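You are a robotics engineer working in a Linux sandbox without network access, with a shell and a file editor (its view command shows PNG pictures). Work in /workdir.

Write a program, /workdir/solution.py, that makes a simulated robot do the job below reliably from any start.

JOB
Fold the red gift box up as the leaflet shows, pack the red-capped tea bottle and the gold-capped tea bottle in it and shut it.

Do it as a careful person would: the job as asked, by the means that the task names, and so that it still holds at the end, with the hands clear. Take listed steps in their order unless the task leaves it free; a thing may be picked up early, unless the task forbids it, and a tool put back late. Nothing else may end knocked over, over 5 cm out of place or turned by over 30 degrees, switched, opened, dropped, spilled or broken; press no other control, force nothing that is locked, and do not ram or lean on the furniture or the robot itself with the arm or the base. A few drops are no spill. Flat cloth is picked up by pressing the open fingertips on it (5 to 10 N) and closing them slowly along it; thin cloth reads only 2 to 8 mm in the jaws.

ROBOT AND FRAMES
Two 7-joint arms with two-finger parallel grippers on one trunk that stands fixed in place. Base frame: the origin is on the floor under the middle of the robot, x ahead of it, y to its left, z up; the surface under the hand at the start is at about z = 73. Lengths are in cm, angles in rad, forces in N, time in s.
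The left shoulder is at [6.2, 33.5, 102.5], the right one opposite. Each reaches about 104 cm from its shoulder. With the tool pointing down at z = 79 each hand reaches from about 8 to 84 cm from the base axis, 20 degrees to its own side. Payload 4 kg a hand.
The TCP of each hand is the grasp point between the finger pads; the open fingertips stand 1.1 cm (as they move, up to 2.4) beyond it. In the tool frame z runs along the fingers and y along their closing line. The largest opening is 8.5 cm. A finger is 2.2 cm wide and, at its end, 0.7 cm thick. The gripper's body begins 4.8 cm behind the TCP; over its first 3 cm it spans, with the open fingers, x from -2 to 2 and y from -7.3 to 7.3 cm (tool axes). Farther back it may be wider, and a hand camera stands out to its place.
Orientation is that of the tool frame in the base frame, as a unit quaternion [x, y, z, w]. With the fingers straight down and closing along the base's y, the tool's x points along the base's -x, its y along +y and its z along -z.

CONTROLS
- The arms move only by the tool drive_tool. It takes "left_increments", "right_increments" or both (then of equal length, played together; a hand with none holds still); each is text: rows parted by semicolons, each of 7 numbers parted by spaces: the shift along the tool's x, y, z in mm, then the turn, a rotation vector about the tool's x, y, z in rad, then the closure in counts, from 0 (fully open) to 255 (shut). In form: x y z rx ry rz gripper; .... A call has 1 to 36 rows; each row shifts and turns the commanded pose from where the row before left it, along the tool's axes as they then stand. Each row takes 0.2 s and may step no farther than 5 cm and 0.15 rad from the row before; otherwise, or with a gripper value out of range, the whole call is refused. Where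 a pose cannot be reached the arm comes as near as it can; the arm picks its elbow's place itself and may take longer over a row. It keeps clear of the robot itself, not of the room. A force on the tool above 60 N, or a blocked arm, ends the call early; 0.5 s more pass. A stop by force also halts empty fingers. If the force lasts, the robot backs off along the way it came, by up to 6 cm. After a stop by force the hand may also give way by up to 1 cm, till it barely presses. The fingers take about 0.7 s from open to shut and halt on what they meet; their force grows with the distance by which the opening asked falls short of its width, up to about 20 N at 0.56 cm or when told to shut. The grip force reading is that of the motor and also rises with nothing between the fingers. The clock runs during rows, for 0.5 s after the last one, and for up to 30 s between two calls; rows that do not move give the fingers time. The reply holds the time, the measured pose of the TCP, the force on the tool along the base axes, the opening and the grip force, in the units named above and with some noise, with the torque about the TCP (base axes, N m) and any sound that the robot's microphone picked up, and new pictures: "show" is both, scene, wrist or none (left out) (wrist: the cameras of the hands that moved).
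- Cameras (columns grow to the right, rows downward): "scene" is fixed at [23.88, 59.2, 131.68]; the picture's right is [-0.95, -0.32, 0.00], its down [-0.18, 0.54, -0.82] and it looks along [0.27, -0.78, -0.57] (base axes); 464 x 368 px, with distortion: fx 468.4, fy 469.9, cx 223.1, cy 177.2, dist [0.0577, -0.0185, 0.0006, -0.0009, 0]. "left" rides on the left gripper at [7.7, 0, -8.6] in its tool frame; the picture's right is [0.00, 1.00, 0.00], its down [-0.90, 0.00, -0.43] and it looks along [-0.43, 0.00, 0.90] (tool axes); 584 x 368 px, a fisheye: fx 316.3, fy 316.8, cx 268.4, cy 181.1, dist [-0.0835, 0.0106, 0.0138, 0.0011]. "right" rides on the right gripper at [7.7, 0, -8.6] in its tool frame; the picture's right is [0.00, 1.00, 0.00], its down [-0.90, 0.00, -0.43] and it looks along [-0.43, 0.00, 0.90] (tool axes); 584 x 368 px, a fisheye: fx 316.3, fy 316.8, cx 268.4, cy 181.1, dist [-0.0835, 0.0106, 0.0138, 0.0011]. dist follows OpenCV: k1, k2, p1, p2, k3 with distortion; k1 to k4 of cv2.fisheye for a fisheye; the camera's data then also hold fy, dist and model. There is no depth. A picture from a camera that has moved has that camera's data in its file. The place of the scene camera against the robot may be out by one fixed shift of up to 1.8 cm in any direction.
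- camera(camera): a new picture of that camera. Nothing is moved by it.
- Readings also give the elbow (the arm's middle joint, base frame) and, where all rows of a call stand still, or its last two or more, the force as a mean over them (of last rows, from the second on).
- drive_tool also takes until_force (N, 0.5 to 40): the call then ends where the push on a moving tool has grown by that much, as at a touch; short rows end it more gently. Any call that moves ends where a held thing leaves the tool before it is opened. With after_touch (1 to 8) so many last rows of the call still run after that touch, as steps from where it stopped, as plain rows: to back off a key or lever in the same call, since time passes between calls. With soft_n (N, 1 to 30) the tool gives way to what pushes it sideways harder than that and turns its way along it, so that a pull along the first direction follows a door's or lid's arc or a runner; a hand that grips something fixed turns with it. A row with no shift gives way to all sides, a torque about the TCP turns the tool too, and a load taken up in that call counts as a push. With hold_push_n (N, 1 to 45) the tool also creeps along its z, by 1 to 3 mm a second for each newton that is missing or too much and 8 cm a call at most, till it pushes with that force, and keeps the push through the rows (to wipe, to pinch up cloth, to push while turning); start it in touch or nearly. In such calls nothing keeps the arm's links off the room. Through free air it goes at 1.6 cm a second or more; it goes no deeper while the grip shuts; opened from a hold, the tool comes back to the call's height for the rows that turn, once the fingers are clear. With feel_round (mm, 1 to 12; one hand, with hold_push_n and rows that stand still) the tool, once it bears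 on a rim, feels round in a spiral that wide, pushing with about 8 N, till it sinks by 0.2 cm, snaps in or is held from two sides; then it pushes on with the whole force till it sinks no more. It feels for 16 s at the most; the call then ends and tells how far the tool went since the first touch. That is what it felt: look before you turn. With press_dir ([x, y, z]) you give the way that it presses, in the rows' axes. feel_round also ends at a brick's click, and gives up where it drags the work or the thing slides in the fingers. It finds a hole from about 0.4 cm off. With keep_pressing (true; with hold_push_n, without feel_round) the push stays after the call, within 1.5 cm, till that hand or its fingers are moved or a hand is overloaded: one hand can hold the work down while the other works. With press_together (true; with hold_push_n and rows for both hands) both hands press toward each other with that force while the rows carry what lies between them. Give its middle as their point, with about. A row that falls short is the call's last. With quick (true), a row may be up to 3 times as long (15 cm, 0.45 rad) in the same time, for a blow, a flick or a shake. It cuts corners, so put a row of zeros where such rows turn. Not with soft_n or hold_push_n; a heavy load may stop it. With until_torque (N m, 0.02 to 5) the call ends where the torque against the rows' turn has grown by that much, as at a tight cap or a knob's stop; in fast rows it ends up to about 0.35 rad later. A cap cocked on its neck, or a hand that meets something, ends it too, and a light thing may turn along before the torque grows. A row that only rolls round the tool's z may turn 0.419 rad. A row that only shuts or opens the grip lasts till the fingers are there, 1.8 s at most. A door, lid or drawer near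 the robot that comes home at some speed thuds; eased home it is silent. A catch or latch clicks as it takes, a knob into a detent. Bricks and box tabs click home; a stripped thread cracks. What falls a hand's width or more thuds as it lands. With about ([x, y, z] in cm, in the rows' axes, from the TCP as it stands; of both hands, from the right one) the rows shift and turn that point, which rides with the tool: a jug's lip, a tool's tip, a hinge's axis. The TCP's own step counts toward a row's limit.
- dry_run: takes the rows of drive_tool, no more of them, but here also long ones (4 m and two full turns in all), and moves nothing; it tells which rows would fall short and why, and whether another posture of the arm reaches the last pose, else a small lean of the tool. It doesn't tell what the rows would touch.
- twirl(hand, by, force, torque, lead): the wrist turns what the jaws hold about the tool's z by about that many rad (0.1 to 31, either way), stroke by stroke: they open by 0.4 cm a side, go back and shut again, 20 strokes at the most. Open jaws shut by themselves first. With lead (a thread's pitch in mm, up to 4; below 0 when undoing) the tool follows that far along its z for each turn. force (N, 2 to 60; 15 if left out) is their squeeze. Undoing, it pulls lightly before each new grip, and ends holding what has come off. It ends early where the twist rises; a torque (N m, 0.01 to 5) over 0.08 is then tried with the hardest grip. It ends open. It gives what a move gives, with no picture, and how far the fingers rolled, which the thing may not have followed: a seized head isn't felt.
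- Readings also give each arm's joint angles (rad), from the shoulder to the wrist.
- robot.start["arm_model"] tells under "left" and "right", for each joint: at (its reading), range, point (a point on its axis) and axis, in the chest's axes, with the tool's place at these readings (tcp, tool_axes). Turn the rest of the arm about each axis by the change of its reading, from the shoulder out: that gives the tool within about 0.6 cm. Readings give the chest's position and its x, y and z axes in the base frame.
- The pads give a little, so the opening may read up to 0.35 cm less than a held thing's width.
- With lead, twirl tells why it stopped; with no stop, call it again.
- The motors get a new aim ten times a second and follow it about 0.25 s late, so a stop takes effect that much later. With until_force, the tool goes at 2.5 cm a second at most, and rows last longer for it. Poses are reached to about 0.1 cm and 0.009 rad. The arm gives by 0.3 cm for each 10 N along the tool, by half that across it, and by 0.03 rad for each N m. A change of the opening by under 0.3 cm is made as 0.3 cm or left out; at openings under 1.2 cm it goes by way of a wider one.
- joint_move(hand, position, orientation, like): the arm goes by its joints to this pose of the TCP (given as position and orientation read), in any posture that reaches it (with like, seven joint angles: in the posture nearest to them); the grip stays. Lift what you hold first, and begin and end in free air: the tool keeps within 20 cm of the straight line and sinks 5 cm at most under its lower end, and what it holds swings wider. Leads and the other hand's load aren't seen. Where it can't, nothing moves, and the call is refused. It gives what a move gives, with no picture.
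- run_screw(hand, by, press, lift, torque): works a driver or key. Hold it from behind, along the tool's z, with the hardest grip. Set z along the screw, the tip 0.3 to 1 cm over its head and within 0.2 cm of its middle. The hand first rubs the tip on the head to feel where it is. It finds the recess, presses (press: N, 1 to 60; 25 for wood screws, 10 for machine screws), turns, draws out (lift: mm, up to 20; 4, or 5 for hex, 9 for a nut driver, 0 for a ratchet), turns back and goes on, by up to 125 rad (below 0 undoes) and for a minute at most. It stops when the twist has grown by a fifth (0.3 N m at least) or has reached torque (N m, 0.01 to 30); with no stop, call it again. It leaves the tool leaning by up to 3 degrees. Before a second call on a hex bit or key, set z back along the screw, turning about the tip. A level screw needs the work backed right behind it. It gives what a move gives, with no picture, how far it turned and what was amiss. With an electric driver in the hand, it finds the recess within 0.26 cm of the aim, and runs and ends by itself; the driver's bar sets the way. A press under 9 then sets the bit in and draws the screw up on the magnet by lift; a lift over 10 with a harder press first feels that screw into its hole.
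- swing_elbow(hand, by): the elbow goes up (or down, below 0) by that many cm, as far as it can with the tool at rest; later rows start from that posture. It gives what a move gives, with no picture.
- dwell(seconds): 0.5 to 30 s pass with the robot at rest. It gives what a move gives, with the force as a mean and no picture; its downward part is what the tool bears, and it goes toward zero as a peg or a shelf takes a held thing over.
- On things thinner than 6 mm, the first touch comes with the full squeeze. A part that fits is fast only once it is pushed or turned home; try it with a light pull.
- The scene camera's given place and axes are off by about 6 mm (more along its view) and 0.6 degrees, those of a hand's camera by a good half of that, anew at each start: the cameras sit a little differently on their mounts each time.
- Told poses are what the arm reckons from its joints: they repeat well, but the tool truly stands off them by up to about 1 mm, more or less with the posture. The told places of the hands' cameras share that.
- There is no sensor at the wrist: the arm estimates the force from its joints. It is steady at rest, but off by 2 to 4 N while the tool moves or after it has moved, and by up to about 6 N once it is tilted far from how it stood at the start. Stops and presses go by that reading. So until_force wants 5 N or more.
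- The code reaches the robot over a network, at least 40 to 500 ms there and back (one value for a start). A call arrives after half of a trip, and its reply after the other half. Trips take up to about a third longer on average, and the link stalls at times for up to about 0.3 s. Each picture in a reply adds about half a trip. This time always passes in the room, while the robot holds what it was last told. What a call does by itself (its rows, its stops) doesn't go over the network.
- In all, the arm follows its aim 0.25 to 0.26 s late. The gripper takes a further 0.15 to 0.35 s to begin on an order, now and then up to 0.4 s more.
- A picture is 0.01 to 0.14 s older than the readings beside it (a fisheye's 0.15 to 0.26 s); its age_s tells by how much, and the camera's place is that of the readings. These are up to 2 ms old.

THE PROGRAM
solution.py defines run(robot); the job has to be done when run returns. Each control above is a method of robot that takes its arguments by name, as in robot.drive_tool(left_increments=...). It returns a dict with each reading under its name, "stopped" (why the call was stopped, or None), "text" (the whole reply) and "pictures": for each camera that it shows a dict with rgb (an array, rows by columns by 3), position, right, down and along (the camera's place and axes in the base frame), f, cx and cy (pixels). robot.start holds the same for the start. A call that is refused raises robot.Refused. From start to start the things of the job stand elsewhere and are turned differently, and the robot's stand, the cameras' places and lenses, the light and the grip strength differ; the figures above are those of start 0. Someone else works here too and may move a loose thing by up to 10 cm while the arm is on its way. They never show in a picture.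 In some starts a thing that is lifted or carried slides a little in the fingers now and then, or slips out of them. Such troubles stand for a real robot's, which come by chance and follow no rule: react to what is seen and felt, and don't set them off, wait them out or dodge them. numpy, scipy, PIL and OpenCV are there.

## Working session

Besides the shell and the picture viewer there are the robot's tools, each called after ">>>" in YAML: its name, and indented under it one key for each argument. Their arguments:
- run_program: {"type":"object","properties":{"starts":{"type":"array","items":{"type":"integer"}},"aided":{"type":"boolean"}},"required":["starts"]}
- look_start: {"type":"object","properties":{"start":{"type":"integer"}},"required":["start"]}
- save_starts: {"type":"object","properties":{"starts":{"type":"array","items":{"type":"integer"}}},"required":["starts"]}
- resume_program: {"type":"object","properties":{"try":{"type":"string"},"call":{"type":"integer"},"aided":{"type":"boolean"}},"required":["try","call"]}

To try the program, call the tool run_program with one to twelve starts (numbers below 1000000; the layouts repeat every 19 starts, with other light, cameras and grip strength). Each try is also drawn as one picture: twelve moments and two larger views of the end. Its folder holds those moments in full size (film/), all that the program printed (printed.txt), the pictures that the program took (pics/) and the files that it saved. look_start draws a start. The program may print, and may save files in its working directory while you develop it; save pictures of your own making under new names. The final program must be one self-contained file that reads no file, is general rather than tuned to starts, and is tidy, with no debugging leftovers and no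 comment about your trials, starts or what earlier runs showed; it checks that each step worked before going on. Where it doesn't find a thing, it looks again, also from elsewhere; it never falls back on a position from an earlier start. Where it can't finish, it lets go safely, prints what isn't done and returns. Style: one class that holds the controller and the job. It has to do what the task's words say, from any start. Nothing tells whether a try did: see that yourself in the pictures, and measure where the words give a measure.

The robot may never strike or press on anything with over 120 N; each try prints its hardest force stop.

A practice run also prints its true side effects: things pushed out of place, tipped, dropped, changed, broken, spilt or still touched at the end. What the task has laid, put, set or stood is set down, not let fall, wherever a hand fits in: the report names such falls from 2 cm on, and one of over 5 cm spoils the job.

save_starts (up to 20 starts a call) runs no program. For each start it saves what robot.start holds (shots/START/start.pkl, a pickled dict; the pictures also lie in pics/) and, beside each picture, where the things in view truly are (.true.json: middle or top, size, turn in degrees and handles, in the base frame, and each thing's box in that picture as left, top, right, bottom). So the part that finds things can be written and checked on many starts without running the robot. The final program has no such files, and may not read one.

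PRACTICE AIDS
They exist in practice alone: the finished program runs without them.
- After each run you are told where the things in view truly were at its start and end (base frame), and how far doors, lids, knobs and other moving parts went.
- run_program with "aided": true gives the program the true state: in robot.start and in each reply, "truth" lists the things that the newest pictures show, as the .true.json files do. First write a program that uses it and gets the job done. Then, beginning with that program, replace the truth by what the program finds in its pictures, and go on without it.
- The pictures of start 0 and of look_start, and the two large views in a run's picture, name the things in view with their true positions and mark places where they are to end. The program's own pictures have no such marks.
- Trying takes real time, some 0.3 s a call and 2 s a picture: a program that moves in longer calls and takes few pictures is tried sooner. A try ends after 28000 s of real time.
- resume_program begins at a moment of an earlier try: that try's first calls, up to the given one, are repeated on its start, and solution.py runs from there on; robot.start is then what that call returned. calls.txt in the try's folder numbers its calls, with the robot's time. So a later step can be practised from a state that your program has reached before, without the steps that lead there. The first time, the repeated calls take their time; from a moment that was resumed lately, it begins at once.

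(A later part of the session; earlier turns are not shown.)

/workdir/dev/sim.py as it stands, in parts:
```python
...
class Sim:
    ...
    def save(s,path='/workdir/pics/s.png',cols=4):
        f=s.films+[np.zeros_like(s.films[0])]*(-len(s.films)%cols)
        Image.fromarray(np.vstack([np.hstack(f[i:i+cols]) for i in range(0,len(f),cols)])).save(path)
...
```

View /workdir/runs/105_start1048/film.png

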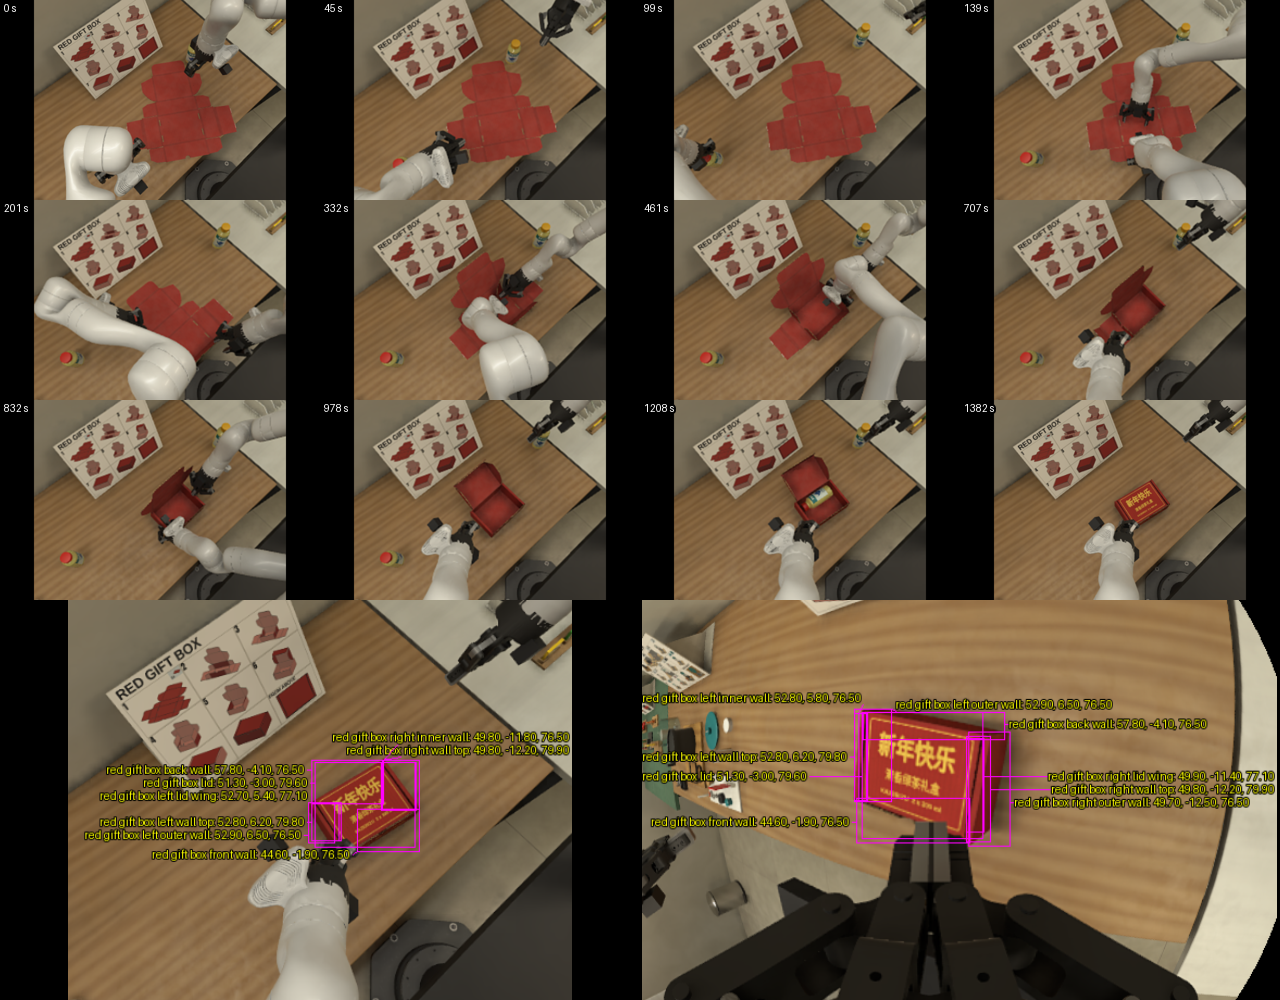

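```bash
cd /workdir; wc -l runs/105_start1048/calls.txt; cut -c1-170 runs/105_start1048/calls.txt | awk 'NR>=1' | grep -n -i -E "stop|force" | head -40; ls runs/105_start1048/pics | wc -l; cat src/f_job.py
```

```text
534 runs/105_start1048/calls.txt
268
    # ------------------------------------------------------------------ the job

    def attempt(self, what, step, look, done, tries=7):
        """Do a step and look, till it is seen to have worked."""
        self.alarms = 0
        for _ in range(tries):
            if done():
                return
            try:
                step()
            except RuntimeError as trouble:
                print(f'While trying to {what}: {trouble}.')
                self.withdraw()
            look()
        if not done():
            raise RuntimeError(f'could not {what}')

    def fold(self, what, step, angles, slack=16, along=()):
        """Attempt a step that has to bring hinges to these angles, less the slack; others move along with them."""
        def look():
            self.look({**angles, **dict(along)})
            if self.workplace and self.offset(self.workplace) > 5:
                self.shift(self.workplace, 'right')

        self.attempt(what, step, look, lambda: all(self.folds[name] > angle - slack for name, angle in angles.items()))

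    def offset(self, place):
        """How far the box is from a place; two degrees count as a centimetre."""
        x, y, yaw = self.place - place
        return max(np.hypot(x, y), abs(wrap(yaw)) / 2)

    def shift(self, place, hand=None):
        self.attempt('slide the box into place', lambda: self.slide_box(hand or self.front_hand(), np.array(place)),
                     self.look, lambda: self.offset(place) < 2)

    def park(self, name):
        spot = self.parking_spot(name)
        self.attempt(f'put the {name}-capped bottle aside',
                     lambda: self.stand_up(name) if self.lying(name) else self.carry(name, spot),
                     lambda: self.seek_bottle(name),
                     lambda: np.linalg.norm(self.bottles[name][:2] - spot) < 3 and not self.lying(name))

    def clear_table(self):
        for name in list(self.bottles):
            self.park(name)
        self.look()

    def form_box(self):
        self.attempt('draw the blank onto the table', self.drag_blank, self.look, lambda: self.clearance() > 0)
        self.fold('fold the front wall up', self.fold_front_wall, {'front wall': 74})
        self.shift((min(38, self.far - 40), 6, -90))
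        self.fold('crease the back wall', self.crease_back_wall, {'back wall': 42}, 10, {'bottom': 0})
        self.folds['bottom'] = 0
        self.fold('fold the back wall up', self.fold_back_wall, {'back wall': 69})
        self.workplace = min(50, self.far - 20), 0, -90
        self.shift(self.workplace, 'right')
        for hand in ('right', 'left'):
            self.fold(f'fold the {hand} ears in', lambda: self.fold_ears(hand),
                      {hand + ' back ear': 88, hand + ' front ear': 88})
        for hand, lock in (('right', self.lock_right_end), ('left', self.lock_left_end)):
            self.fold(f'raise the {hand} inner wall', lambda: self.raise_inner_wall(hand), {hand + ' inner wall': 59})
            self.fold(f'raise the {hand} outer wall', lambda: self.raise_outer_wall(hand),
                      {hand + ' outer wall': 42, hand + ' inner wall': 94})
            square = dict.fromkeys([f'{hand} {name}' for name in LOCKED] + ['front wall', 'back wall'], 90)
            self.fold(f'lock the {hand} end', lock, {hand + ' outer wall': 90}, 10, square)
            self.folds.update(square)
        for hand in SIDE:
            self.fold(f'fold the {hand} wing in', lambda: self.fold_wing(hand), {hand + ' wing': 87})
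        self.fold('fold the tuck in', self.fold_tuck, {'tuck': 85}, along={'lid': -62})
        self.workplace = None                                   # the bottles will leave no room to pinch a wall

    def pack(self, name, spot, v):
        """Bring a bottle beside the box, lift it in with a fresh grip, stand it at a spot and lay it down at v."""
        def step():
            bottle = self.bottles[name]
            inside, beside = self.to_base([[*spot, 0], [15 * SIDE[self.bottle_hand(name)], spot[1] - 1, 0]])[:, :2]
            if self.lying(name):
                self.stand_up(name)
            elif np.linalg.norm(bottle[:2] - inside) < 1.2:
                self.lay_down(name, v)
            elif self.in_box(bottle):
                self.carry(name, inside)
            elif np.linalg.norm(bottle[:2] - beside) < 4:
                self.carry(name, inside, HIGH)
            else:
                self.carry(name, beside)

        def look():
            if not self.find_bottle(name, self.look(), self.place, 20):
                self.seek_bottle(name)
                self.look()

        self.attempt(f'pack the {name}-capped bottle', step, look,
                     lambda: self.lying(name) and self.in_box(self.bottles[name]), tries=12)

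    def pack_bottles(self):
        self.pack('red', (5, .5), 3)
        free = -np.sign(self.to_box(self.bottles['red'])[1])
        self.pack('gold', (5, 3.2 * free), 2.7 * free)

    def shut_box(self):
        self.fold('bring the lid over', self.bring_lid_over, {'lid': 8}, along={'tuck': self.folds['tuck']})
        self.fold('shut the lid', self.shut_lid, {'lid': 91}, 7, {'tuck': 88})

    def run(self):
        stages = {'find the things': self.survey, 'make room': self.clear_table, 'fold the box up': self.form_box,
                  'pack the bottles': self.pack_bottles, 'shut the box': self.shut_box}
        for what, stage in list(stages.items()):
            try:
                stage()
            except RuntimeError as trouble:
                self.withdraw()
                print(f'Stopped: {trouble}. Not done: {", ".join(stages)}.')
                return
            del stages[what]
        print('The box is folded up, packed with both bottles and shut.')


def run(robot):
    GiftBoxPacker(robot).run()
```

```bash
cd /workdir; cut -c1-140 runs/105_start1048/calls.txt | sed -n '330,470p'; ls runs/105_start1048/pics | sed -n '165,240p' | tr '\n' ' '
```

```text
330 870.1 s drive_tool
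331 872.7 s drive_tool
332 878.5 s drive_tool
333 885.3 s dwell
334 889.6 s drive_tool
335 890.8 s drive_tool
336 893.0 s drive_tool
337 895.6 s drive_tool
338 897.8 s joint_move
339 898.8 s joint_move
340 900.0 s drive_tool
341 903.2 s drive_tool
342 905.9 s drive_tool
343 908.8 s drive_tool
344 911.5 s drive_tool
345 917.3 s drive_tool
346 924.1 s dwell
347 927.7 s drive_tool
348 928.9 s drive_tool
349 930.2 s drive_tool
350 933.4 s drive_tool
351 934.7 s joint_move
352 936.3 s joint_move
353 937.5 s drive_tool
354 941.7 s drive_tool
355 943.7 s drive_tool
356 945.7 s drive_tool
357 947.3 s drive_tool
358 949.1 s drive_tool
359 955.5 s drive_tool
360 962.3 s dwell
361 963.3 s drive_tool
362 966.1 s drive_tool
363 967.6 s drive_tool
364 969.0 s drive_tool
365 972.8 s drive_tool
366 977.6 s joint_move
367 979.3 s joint_move
368 980.5 s drive_tool
369 983.9 s drive_tool
370 985.8 s drive_tool
371 987.6 s drive_tool
372 991.6 s drive_tool
373 992.8 s drive_tool
374 995.4 s drive_tool
375 997.0 s drive_tool
376 998.5 s drive_tool
377 1000.8 s drive_tool
378 1004.9 s joint_move
379 1006.0 s joint_move
380 1007.2 s drive_tool
381 1010.7 s drive_tool
382 1012.6 s drive_tool
383 1014.5 s drive_tool
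384 1014.7 s camera
385 1016.7 s drive_tool
386 1018.9 s drive_tool
387 1021.1 s drive_tool
388 1022.2 s joint_move
389 1023.2 s joint_move
390 1024.4 s drive_tool
391 1028.3 s drive_tool
392 1030.5 s drive_tool
393 1035.6 s drive_tool
394 1038.8 s drive_tool
395 1040.8 s joint_move
396 1041.8 s joint_move
397 1043.0 s drive_tool
398 1046.8 s drive_tool
399 1049.0 s drive_tool
400 1054.0 s drive_tool
401 1056.8 s drive_tool
402 1058.0 s joint_move
403 1059.0 s joint_move
404 1060.2 s drive_tool
405 1064.0 s drive_tool
406 1066.2 s drive_tool
407 1068.3 s drive_tool
408 1070.3 s drive_tool
409 1076.3 s drive_tool
410 1079.0 s drive_tool
411 1080.0 s joint_move
412 1081.1 s joint_move
413 1082.2 s drive_tool
414 1086.3 s drive_tool
415 1088.5 s drive_tool
416 1090.5 s drive_tool
417 1096.2 s drive_tool
418 1099.2 s drive_tool
419 1100.6 s drive_tool
420 1102.2 s drive_tool
421 1106.2 s drive_tool
422 1113.4 s joint_move
423 1114.4 s joint_move
424 1115.6 s drive_tool
425 1119.3 s drive_tool
426 1121.0 s joint_move
427 1123.0 s joint_move
428 1124.2 s drive_tool
429 1127.1 s drive_tool
430 1129.5 s joint_move
431 1131.0 s joint_move
432 1132.1 s drive_tool
433 1135.8 s drive_tool
434 1137.9 s drive_tool
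435 1140.2 s drive_tool
436 1144.4 s drive_tool
437 1145.6 s drive_tool
438 1148.1 s drive_tool
439 1149.6 s drive_tool
440 1151.1 s drive_tool
441 1153.3 s drive_tool
442 1154.3 s joint_move
443 1155.3 s joint_move
444 1156.5 s drive_tool
445 1159.9 s drive_tool
446 1162.1 s drive_tool
447 1164.6 s drive_tool
448 1164.9 s camera
449 1168.5 s drive_tool
450 1172.6 s drive_tool
451 1175.2 s drive_tool
452 1176.8 s drive_tool
453 1178.9 s drive_tool
454 1181.4 s drive_tool
455 1182.7 s joint_move
456 1183.6 s joint_move
457 1184.8 s drive_tool
458 1190.0 s drive_tool
459 1190.3 s camera
460 1191.8 s drive_tool
461 1193.9 s drive_tool
462 1199.7 s drive_tool
463 1201.5 s drive_tool
464 1203.9 s drive_tool
465 1207.7 s drive_tool
466 1209.5 s joint_move
467 1213.8 s joint_move
468 1215.0 s drive_tool
469 1218.3 s drive_tool
470 1220.3 s drive_tool
422_right.json 422_right.png 423_left.json 423_left.png 434_left.json 434_left.png 434_right.json 434_right.png 435_left.json 435_left.png 438_right.json 438_right.png 444_left.json 444_left.png 444_right.json 444_right.png 445_left.json 445_left.png 452_left.json 452_left.png 452_right.json 452_right.png 453_left.json 453_left.png 459_left.json 459_left.png 459_right.json 459_right.png 460_left.json 460_left.png 468_left.json 468_left.png 468_right.json 468_right.png 469_left.json 469_left.png 480_left.json 480_left.png 480_right.json 480_right.png 484_left.json 484_left.png 484_right.json 484_right.png 488_left.json 488_left.png 488_right.json 488_right.png 489_left.json 489_left.png 501_left.json 501_left.png 501_right.json 501_right.png 502_left.json 502_left.png 505_right.json 505_right.png 514_left.json 514_left.png 514_right.json 514_right.png 516_left.json 516_left.png 526_left.json 526_left.png 526_right.json 526_right.png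 527_right.json 527_right.png 538_left.json 538_left.png 538_right.json 538_right.png 539_right.json 539_right.png 
```

```bash
cd /workdir; ls runs/105_start1048/pics/*.png | sed 's/.*\///' | tr '\n' ' '; python3 - <<'E'
import glob,os
from PIL import Image, ImageDraw
fs=[f for f in sorted(glob.glob('runs/105_start1048/pics/*.png')) if 420<=int(os.path.basename(f)[:3])<=490]
W,H=390,245
n=len(fs);cols=4
im=Image.new('RGB',(W*cols,H*((n+cols-1)//cols)))
for i,f in enumerate(fs):
    a=Image.open(f).convert('RGB').resize((W,H)); ImageDraw.Draw(a).text((3,3),os.path.basename(f),fill='yellow'); im.paste(a,(W*(i%cols),H*(i//cols)))
im.save('/tmp/m.png')
E
```

```text
000_left.png 000_right.png 000_scene.png 009_left.png 009_right.png 014_left.png 014_right.png 019_left.png 019_right.png 025_left.png 025_right.png 031_left.png 031_right.png 032_right.png 047_left.png 047_right.png 048_left.png 062_left.png 062_right.png 068_left.png 068_right.png 069_left.png 069_right.png 098_left.png 098_right.png 099_left.png 110_left.png 110_right.png 111_left.png 111_right.png 131_left.png 131_right.png 132_left.png 132_right.png 145_left.png 145_right.png 146_right.png 156_left.png 156_right.png 157_left.png 157_right.png 176_left.png 176_right.png 177_left.png 177_right.png 196_left.png 196_right.png 197_left.png 197_right.png 222_left.png 222_right.png 223_left.png 223_right.png 242_left.png 242_right.png 243_left.png 243_right.png 253_right.png 290_left.png 290_right.png 291_left.png 291_right.png 315_left.png 315_right.png 317_left.png 317_right.png 335_left.png 335_right.png 336_right.png 378_left.png 378_right.png 379_left.png 379_right.png 392_left.png 392_right.png 393_left.png 393_right.png 406_left.png 406_right.png 407_left.png 407_right.png 422_left.png 422_right.png 423_left.png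 434_left.png 434_right.png 435_left.png 438_right.png 444_left.png 444_right.png 445_left.png 452_left.png 452_right.png 453_left.png 459_left.png 459_right.png 460_left.png 468_left.png 468_right.png 469_left.png 480_left.png 480_right.png 484_left.png 484_right.png 488_left.png 488_right.png 489_left.png 501_left.png 501_right.png 502_left.png 505_right.png 514_left.png 514_right.png 516_left.png 526_left.png 526_right.png 527_right.png 538_left.png 538_right.png 539_right.png 542_left.png 551_left.png 551_right.png 553_left.png 563_left.png 563_right.png 564_left.png 564_right.png 575_left.png 575_right.png 576_left.png 576_right.png 594_left.png 594_right.png 
```

View /tmp/m.png

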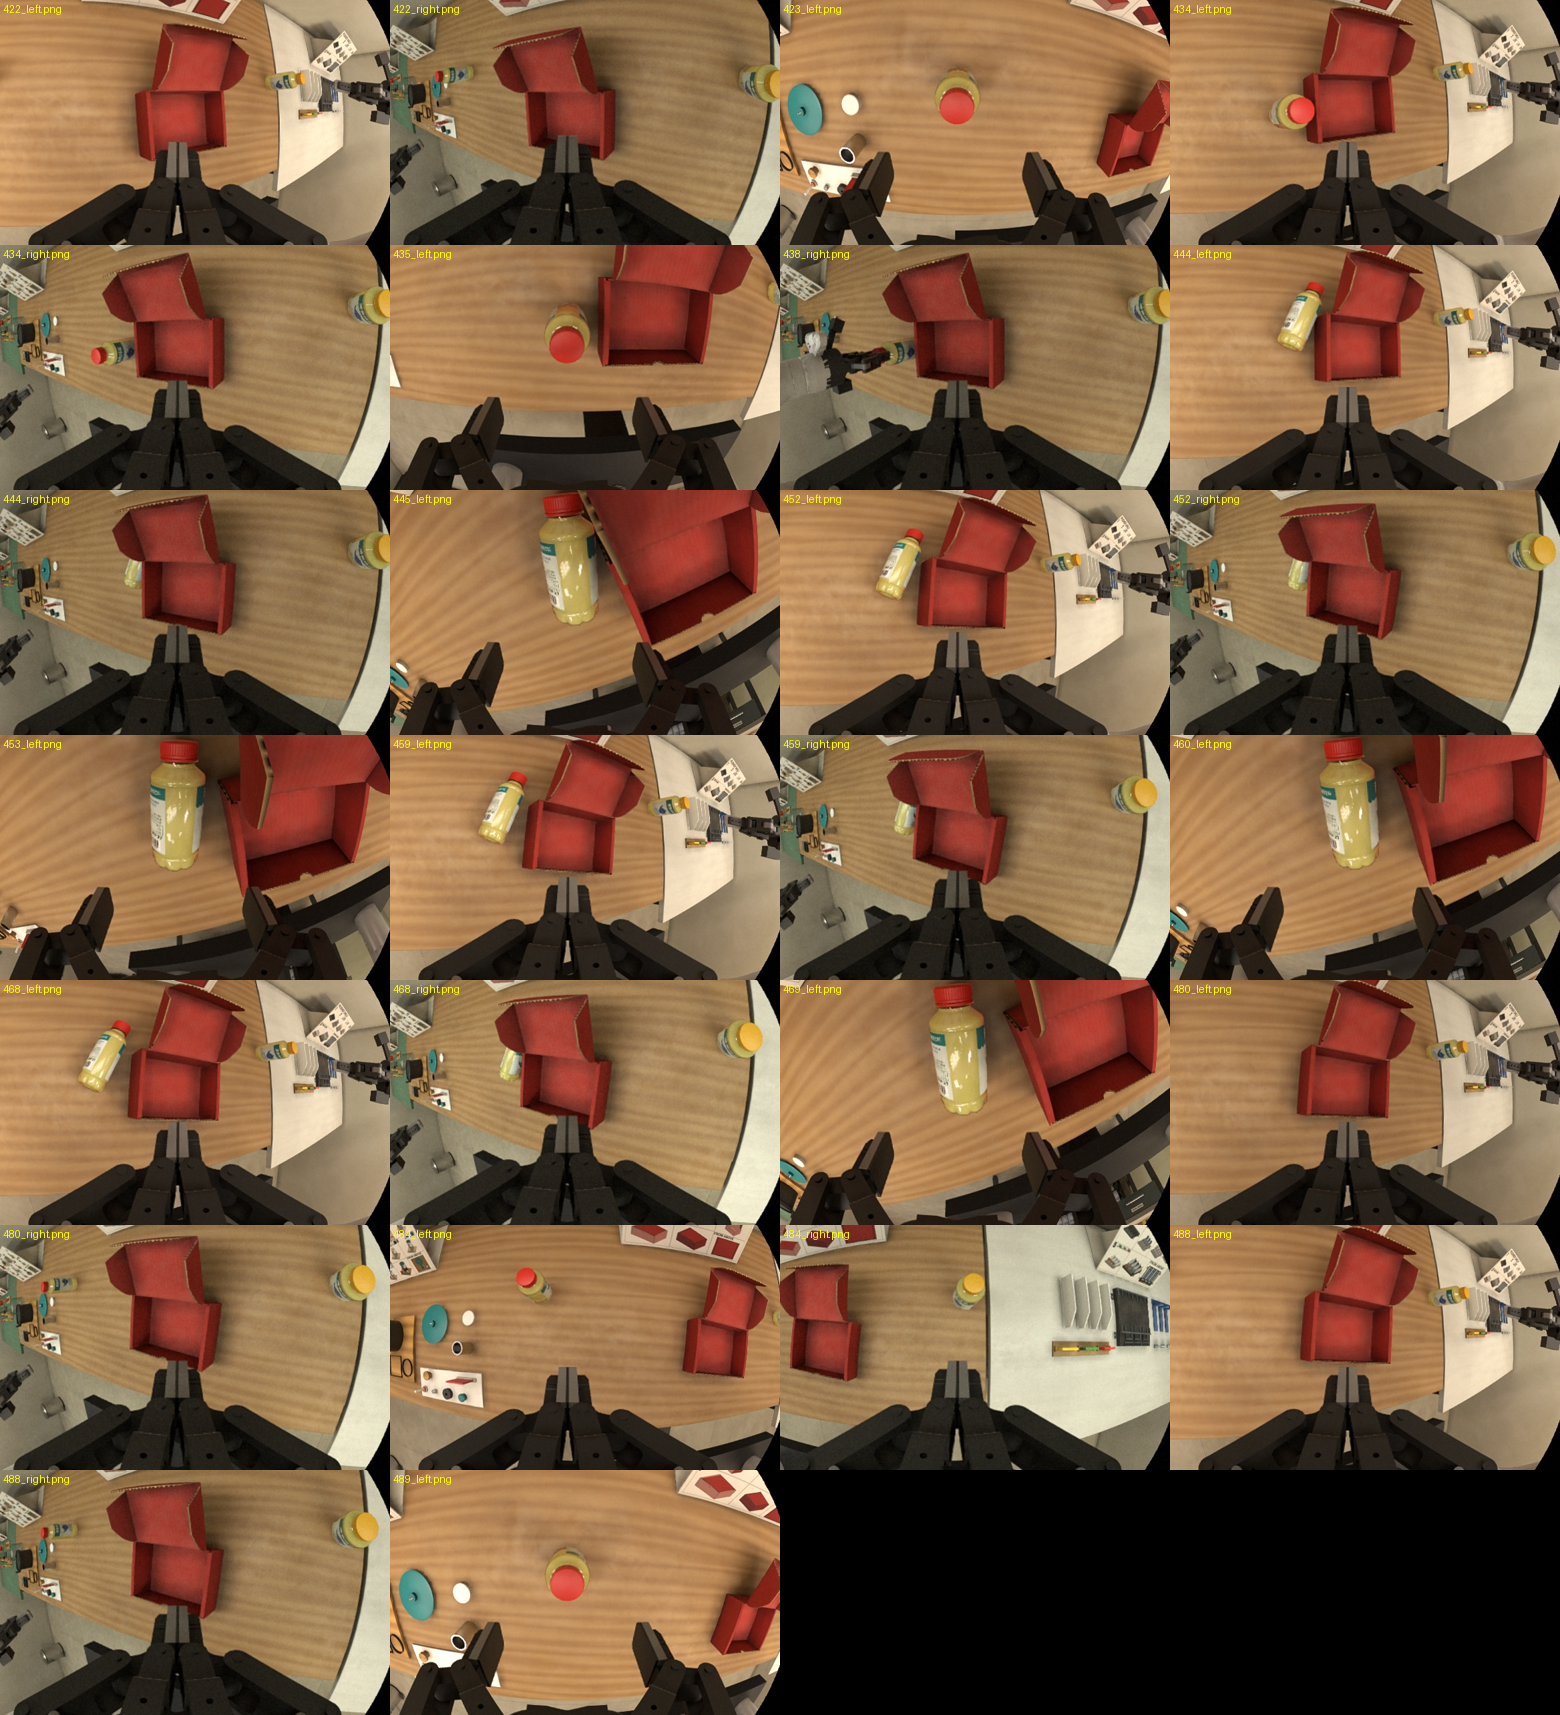

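```bash
cd /workdir; cat src/a_head.py | sed -n 1,200p
```

```text
"""Fold the red gift box, pack the two tea bottles in it and shut it.

Lengths are in cm and angles in degrees. Work on the box is planned in the box frame: its origin lies on the table
under the middle of the box's bottom, u runs to the right along the front wall, v towards the lid and z up.
A key is a goal for one hand: (place of the TCP, rotation of the tool, closure), in the base frame.
"""
import re
from operator import itemgetter
from types import SimpleNamespace

import cv2
import numpy as np
from scipy.ndimage import distance_transform_edt, map_coordinates
from scipy.optimize import least_squares
from scipy.spatial.transform import Rotation

X, Y, Z = np.eye(3)
SCORE = itemgetter(0)
SIDE = {'left': -1, 'right': 1}                 # each hand works the end of the box that has its name
OTHER = {'left': 'right', 'right': 'left'}
TABLE = 73.
PLATFORM = 17.5                                 # the card has to stay ahead of the robot's platform
SHOULDER = {'left': (6.2, 33.5), 'right': (6.2, -33.5)}
POSTURE = [-.2, .4, -.4, 1.5, .15, 1.3, -.5]    # elbow up, wrist not flipped
CAMERA = np.array([7.7, 0, -8.6])               # in the tool frame
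OPEN = 8.5
MOST_ROWS = 36
BOARD = .28
MID = BOARD / 2
CARD_COLOUR = np.float32([176, 69, 59])
LOCKED = ('outer wall', 'wall top', 'inner wall', 'back ear', 'front ear')
CAP_HEIGHT, CAP_WIDTH, BOTTLE_HEIGHT, BOTTLE_RADIUS = 14.2, 4., 15., 2.85
LOW, HIGH = 1.6, 9.5                            # a bottle is carried this high over the table, and over a wall


def unit(vector):
    return np.asarray(vector, float) / np.linalg.norm(vector)


def rot(axis, angle):
    return cv2.Rodrigues(unit(axis) * np.radians(angle))[0]


def wrap(angle):
    return (angle + 180) % 360 - 180


def lean(angle, u, v):
    """Direction of fingers that lean from straight down by the angle, their tips towards (u, v)."""
    return unit([u, v, 0]) * np.sin(np.radians(angle)) - Z * np.cos(np.radians(angle))


def tilt(u, v):
    """Direction of the fingers of a hand that stands off by (u, v) for each cm of its height."""
    return unit([-u, -v, -1])


def aim(heading, fingers=-Z):
    """Rotation of the tool: its camera side turned from +v by the heading, then leaned onto the fingers' direction."""
    upright = rot(Z, heading) @ np.column_stack([Y, X, -Z])
    axis = np.cross(-Z, fingers)
    if np.linalg.norm(axis) < 1e-9:
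        return upright
    return rot(axis, np.degrees(np.arccos(-unit(fingers)[2]))) @ upright


BESIDE = aim(0, lean(46, -1, -.25))             # holds the blank down from the right, clear of the lid's swing


def between(hand, start, end, share):
    """The key part of the way from one to another. The wrist rolls the way that avoids its stop."""
    middle = 30 * SIDE[hand] - 90
    headings = []
    for _, turn, _ in (start, end):
        x = aim(0, turn[:, 2]).T @ turn[:, 0]
        headings.append(middle + wrap(np.degrees(np.arctan2(-x[1], x[0])) - middle))
    weights = np.array([1 - share, share])
    return weights @ [start[0], end[0]], aim(weights @ headings, weights @ [start[1][:, 2], end[1][:, 2]]), end[2]


def closure(opening):
    return int(np.clip(round(255 * (1 - opening / OPEN)), 0, 255))


def overhang(opening):
    """How far the fingertips stand beyond the TCP."""
    return np.sqrt(5.75 ** 2 - (opening / 2 - .56) ** 2) - 3.3


def depth(turn, direction, opening=0):
    """How far the corners of the fingertips reach beyond their middle in a direction."""
    corners = np.array([[1.1, opening / 2 + .72, 0], [.7, opening / 2 + 1.3, -.55]])
    along = turn.T @ direction
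    return max(corners @ [abs(along[0]), abs(along[1]), along[2]])


def raised(key, height):
    return key[0] + height * Z, key[1], key[2]


def lifted(key, height):
    """The key, raised if need be to a height over the table."""
    return raised(key, max(0., TABLE + height - key[0][2]))


def gripping(key, opening=0):
    return key[0], key[1], closure(opening)


def viewpoint(eye, target, heading=-90):
    """The key that puts the hand's camera at the eye and the target where the fingers don't hide it."""
    turn = aim(heading, unit(np.subtract(target, eye))) @ rot(Y, 14.4)
    return eye - turn @ CAMERA, turn, closure(0)


def side_viewpoints(x):
    """Keys from which each hand's camera overlooks its side of the table."""
    return {hand: viewpoint(np.array([x, -33 * side, TABLE + 51]), [x + 10, -38 * side, TABLE])
            for hand, side in SIDE.items()}


def trace(corners):
    """Points along a flat outline, about a centimetre apart."""
    corners = np.array([(u, v, MID) for u, v in corners])
    return np.vstack([np.linspace(start, end, int(np.linalg.norm(end - start)) + 1, endpoint=False)
                      for start, end in zip(corners, np.roll(corners, -1, axis=0))])


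def make_panels():
    """The flat blank, as name: (parent or None for the table, point on the hinge, hinge axis, outline)."""
    def whole(half):
        return half + [(-u, v) for u, v in half[::-1]]

    panels = {
        'bottom': (None, (0, 6.7), -X, whole([(9.62, -6.7), (9.62, 6.7)])),
        'front wall': ('bottom', (0, -6.7), -X, whole([(9.3, -13.35), (9.3, -6.7)])),
        'back wall': (None, (0, 6.7), X, whole([(9.3, 6.7), (9.3, 13.4)])),
        'lid': ('back wall', (0, 13.4), X, whole([(8.5, 13.4), (8.5, 26.45)])),
        'tuck': ('lid', (0, 26.45), X, whole([(7.95, 26.45), (7.95, 31.2), (7.5, 32.1), (6.6, 32.5)]))}
    ear = [(9.3, 7.05), (15.2, 7.1), (15.5, 7.4), (15.5, 11.6), (13.3, 13), (9.3, 13.2)]
    for end, side in SIDE.items():
        for name, parent, outline in (
                ('outer wall', 'bottom', [(9.62, -6.75), (16.33, -6.75), (16.33, 6.75), (9.62, 6.75)]),
                ('wall top', end + ' outer wall', [(16.33, -6.4), (17.02, -6.4), (17.02, 6.4), (16.33, 6.4)]),
                ('inner wall', end + ' wall top', [(17.02, -6.4), (23.55, -6.1), (23.55, 6.1), (17.02, 6.4)]),
                ('back ear', 'back wall', ear),
                ('front ear', 'front wall', [(u, -v) for u, v in ear]),
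                ('wing', 'lid', [(8.5, 13.7), (10, 14.1), (12.4, 16.4), (14.1, 19.2), (14.1, 23.8), (8.5, 25.9)])):
            outline = [(side * u, v) for u, v in outline]
            panels[f'{end} {name}'] = (parent, outline[0], -side * Y, outline)
    return {name: (parent, np.array([*pivot, MID]), axis, trace(outline))
            for name, (parent, pivot, axis, outline) in panels.items()}


PANELS = make_panels()
BREAKS = np.cumsum([len(outline) for *_, outline in PANELS.values()])[:-1]


def swing(pivot, axis, angle, point, normal=-Z):
    """A point and a normal, turned about a hinge."""
    turn = rot(axis, angle)
    return pivot + turn @ np.subtract(point, pivot), turn @ normal


def folded(panel, angles, point, normal=-Z):
    """Where a point of the flat blank and its normal go when the panel, its parent and so on turn by the angles."""
    for angle in angles:
        panel, pivot, axis, _ = PANELS[panel]
        point, normal = swing(pivot, axis, angle, point, normal)
    return point, normal


def outlines(angles):
    """The outlines of the panels in the box frame, with the hinges at these angles."""
    frames, result = {None: (np.eye(3), np.zeros(3))}, []
    for angle, (name, (parent, pivot, axis, outline)) in zip(angles, PANELS.items()):
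        (turn, shift), fold = frames[parent], rot(axis, angle)
        turn, shift = frames[name] = turn @ fold, shift + turn @ (pivot - fold @ pivot)
        result.append(outline @ turn.T + shift)
    return np.vstack(result)


def silhouette(pixels, shape):
    """The mask that the panels cover, from the pixels of their outlines."""
    mask = np.zeros(shape, np.uint8)
    for loop in np.split(np.round(16 * pixels).astype(np.int32), BREAKS):
        cv2.fillPoly(mask, [loop], 1, shift=4)
    return mask > 0


def climb(score, state, steps, levels):
    """Hill-climb a score along each coordinate, with ever smaller steps; returns the best score and its state."""
    best = score(state)
    for scale in .5 ** np.arange(levels):
        moves, before = np.diag(scale * np.asarray(steps, float))[np.flatnonzero(steps)], None
        while best != before:
            before = best
            for move in moves:
                best, state = max((best, state), *[(score(trial), trial) for trial in (state + move, state - move)],
                                  key=SCORE)
```

```bash
cd /workdir; cat src/b_arm.py; cat src/r.py; cat dev/mk.sh; cat dev/sub.py
```

```text
class GiftBoxPacker:
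    """Moves the arms, finds the things and does the job. A step that goes wrong raises RuntimeError."""

    def __init__(self, robot):
        self.robot = robot
        self.readings = robot.start
        self.goal = {hand: (*self.pose(hand), closure(robot.start[hand + '_opening'])) for hand in SIDE}
        self.clicks = self.alarms = 0
        self.place = np.array([48., 0., -90.])              # x, y and yaw of the box frame
        self.workplace = None                               # where the box is slid back to when it has strayed
        self.folds = dict.fromkeys(PANELS, 0.)
        self.mounts = {hand: np.zeros(6) for hand in SIDE}  # shift and turn of each camera on its mount
        self.gains = dict.fromkeys(SIDE, 1)                 # factors for each camera's red, green and blue
        self.bottles = {}                                   # x, y, tilt and heading of each
        self.room = None                                    # free room round each cell of the table
        self.near = self.far = None                         # x of the table's edge and of the leaflet's stand

    # ------------------------------------------------------------------ the arms

    def pose(self, hand):
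        turn = Rotation.from_quat(self.readings[hand + '_orientation']).as_matrix()
        return np.array(self.readings[hand + '_position'], float), turn

    def opening(self, hand):
        return self.readings[hand + '_opening']

    def force(self, hand):
        return np.array(self.readings[hand + '_contact_force'], float)

    def to_base(self, points, place=None):
        x, y, yaw = self.place if place is None else place
        return np.asarray(points, float) @ rot(Z, yaw).T + [x, y, TABLE]

    def key(self, tip, turn, opening=0, offset=(0, 0, 0), place=None):
        """The key that puts the middle of the fingertips, or a point that far off it, at a spot in the box frame."""
        turn = rot(Z, (self.place if place is None else place)[2]) @ turn
        return self.to_base(tip, place) - turn @ (offset + overhang(opening) * Z), turn, closure(opening)

    def against(self, point, normal, turn, press=0.):
        """The key that sets the shut fingertips against a face."""
        return self.key(point + normal * (depth(turn, -normal) - press), turn)

    def move(self, hand, *keys, **options):
        self.drive({hand: keys}, **options)

    def drive(self, paths, step=4., turn=.14, still=0, **options):
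        """Lead hands through their keys together, in rows of at most `step` cm and `turn` rad, then `still` rows."""
        rows = {hand: [self.goal[hand]] for hand in paths}
        for i in range(max(map(len, paths.values()))):
            legs = {hand: (rows[hand][-1], keys[min(i, len(keys) - 1)]) for hand, keys in paths.items()}
            count = 1
            for hand, (start, end) in legs.items():
                turns = Rotation.from_matrix([between(hand, start, end, share)[1] for share in np.linspace(0, 1, 9)])
                sweep = 8 * (turns[:-1].inv() * turns[1:]).magnitude().max()
                count = max(count, int(np.ceil(max(np.linalg.norm(end[0] - start[0]) / step, sweep / turn) - 1e-6)))
            for hand, (start, end) in legs.items():
                rows[hand] += [between(hand, start, end, j / count) for j in range(1, count + 1)]
        self.play({hand: keys[1:] + keys[-1:] * still for hand, keys in rows.items()}, **options)

    def play(self, rows, show='none', exact=True, loaded=False, patience=12, **options):
        """Send rows of keys as increments, and go on where a call ends early for a harmless reason."""
        count = max(map(len, rows.values()))
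        increments = {}
        for hand, keys in rows.items():
            lines = []
            for (position, turn, _), key in zip([self.goal[hand], *keys], keys[:MOST_ROWS]):
                row = [*turn.T @ (key[0] - position) * 10, *Rotation.from_matrix(turn.T @ key[1]).as_rotvec()]
                lines.append(' '.join(f'{value:.5f}' for value in row) + f' {key[2]}')
            increments[hand + '_increments'] = '; '.join(lines)
        try:
            self.note(self.robot.drive_tool(show=show if count <= MOST_ROWS else 'none', **increments, **options))
        except self.robot.Refused as refusal:
            raise RuntimeError(f'a move was refused ({refusal})') from refusal
        stop = self.readings['stopped'] or ''
        stopped = re.search(r'row (\d+)', stop)
        short = re.search(r'out of reach.*?row (\d+).*?short by ([\d.]+) cm and ([\d.]+) rad', self.readings['text'])
        done = int((stopped or short)[1]) if stopped or short else min(count, MOST_ROWS)
        self.goal.update({hand: keys[min(done, count) - 1] for hand, keys in rows.items()})
        self.resync(SIDE if stop else rows if short else ())
        if 'as was asked' in stop:
            return
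        if 'left the tool' in stop and not loaded:              # card that springs off a finger counts as that, too
            done -= 1
        elif stop:
            raise RuntimeError(stop)
        elif short and exact and (float(short[2]) > 1 or float(short[3]) > .15):
            raise RuntimeError('a pose was out of reach')
        if done < count and patience:
            rest = {hand: keys[done:] for hand, keys in rows.items()}
            self.drive(rest, show=show, exact=exact, loaded=loaded, patience=patience - 1, **options)

    def note(self, readings):
        self.readings = readings
        self.clicks += ' '.join(re.findall(r'heard:.*', readings['text'])).count('click')

    def resync(self, hands):
        """After a stop, the robot counts increments from where the hands are."""
        self.goal.update({hand: (*self.pose(hand), self.goal[hand][2]) for hand in hands})

    def wait(self, seconds):
        self.note(self.robot.dwell(seconds=seconds))

    def rise(self, keys):
        """Bring hands to keys high over the table, straight up at first."""
        self.drive({hand: [lifted(self.goal[hand], 24), key] for hand, key in keys.items()}, exact=False)

    def straighten(self, keys):
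        """Take up keys in free air with the arms in their usual posture."""
        for hand, (position, turn, grip) in keys.items():
            for shift in (0 * X, 5 * X, 6 * Z, 8 * (X + Z)):
                try:
                    self.note(self.robot.joint_move(hand=hand, position=list(position + shift), like=POSTURE,
                                                    orientation=list(Rotation.from_matrix(turn).as_quat())))
                except self.robot.Refused:
                    continue
                self.goal[hand] = (position + shift, turn, grip)
                self.resync(SIDE if self.readings['stopped'] else ())
                break

    def withdraw(self):
        """Let go of what the fingers hold and take both hands back and up from the work."""
        paths = {}
        for hand, key in self.goal.items():
            if self.opening(hand) > .15:
                key = gripping(key, OPEN if self.opening(hand) < 3 else self.opening(hand) + 2)
            back = (key[0] + 3 * (Z - key[1][:, 2]), *key[1:])
            paths[hand] = [key] * 7 + ([back, raised(back, 14)] if key[0][2] < TABLE + 20 else [])
        try:
            self.drive(paths, step=1.5, exact=False)
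        except RuntimeError as trouble:
            print(f'The hands could not withdraw fully: {trouble}.')

def resume(robot, run=None, n=0):
    s = Dev(robot); s.robot.n = n
    for c in ('scene', 'left', 'right'): s.robot.camera(camera=c)
    s.attempt = lambda what, step, look, done, tries=2: GiftBoxPacker.attempt(s, what, step, look, done, min(tries, 2))
    s.place, s.folds = s.truth(); s.far = 80; s.near = 30; s.room = np.full(CELLS.shape[:2], 10.)
    if run:
        R = [r for r in pickle.load(open('/workdir/runs/%s/records.pkl' % run, 'rb'))]
        r = next(r for r in R if r['n'] > n); s.mounts, s.bottles, s.place, s.folds = r['mounts'], r['bottles'], r['place'], r['folds']
    for h in SIDE:
        if s.goal[h][2] > 238 and s.opening(h) < .5: s.goal[h] = (*s.goal[h][:2], 255)
    return s
def guarded(f):
    def run(robot):
        try: f(robot)
        except Exception as e: log(traceback.format_exc()[-300:]); _print('CRASH', repr(e)[:150])
    return run
def watchful(s):
    """one key a call, each with the truth"""
    mv = s.move
    def move(hand, *keys, **o):
        if 'show' in o: return mv(hand, *keys, **o)
        still = o.pop('still', 0)
        for i, k in enumerate(keys): mv(hand, k, show='scene', still=still if i == len(keys) - 1 else 0, **o)
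    s.move = move
#!/bin/bash
cd /workdir; cat src/[a-f]_*.py "$@" > solution.py; python3 -m py_compile solution.py && wc -l solution.py
def sub(f,a,b):
    f='/workdir/src/'+f; s=open(f).read(); assert s.count(a)==1,(f,a[:60],s.count(a)); open(f,'w').write(s.replace(a,b))
```

```bash
cd /workdir; grep -l "left the tool" runs/*/printed.txt | sed 's/runs.//; s/.printed.txt//' | tr '\n' ' '; grep -n "def " src/c_see.py
```

```text
057_start0 065_start673 077_start813 077_start873 091_start1010 097_start1010 105_start1048 3:    def balance(self):
10:    def views(self):
33:    def fingertips(self, view):
39:    def hull(self, view, points):
44:    def project(self, view, points, mounts=None):
56:    def state(self, angles=()):
60:    def model(self, state):
63:    def match(self, views, state):
69:    def fit_place(self, views, state):
72:    def fit_hinges(self, views, start, names):
74:        def score(state):
83:    def find_edges(self, view, state, reach):
98:    def refine(self, views, state, calibrate=False):
105:        def unpack(change):
109:        def errors(change, edges):
123:    def agreement(self, views):
133:    def locate(self, views, expected):
138:    def search(self, views):
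144:    def check_unmoved(self, views):
154:    def map_table(self, views):
168:    def parking_spot(self, name):
174:    def bottle_scores(self, name, views, poses):
189:    def fit_bottle(self, name, views, centre, reach, lying):
203:    def find_bottle(self, name, views, centre=(55, 0), reach=55):
214:    def take(self, keys):
221:    def lookouts(self, ahead=6., turn=0, hands=SIDE):
226:    def look(self, expected=(), hands=SIDE):
241:    def approach(self, paths):
246:    def watch(self, hand):
251:    def seek_bottle(self, name):
258:    def survey(self):
```

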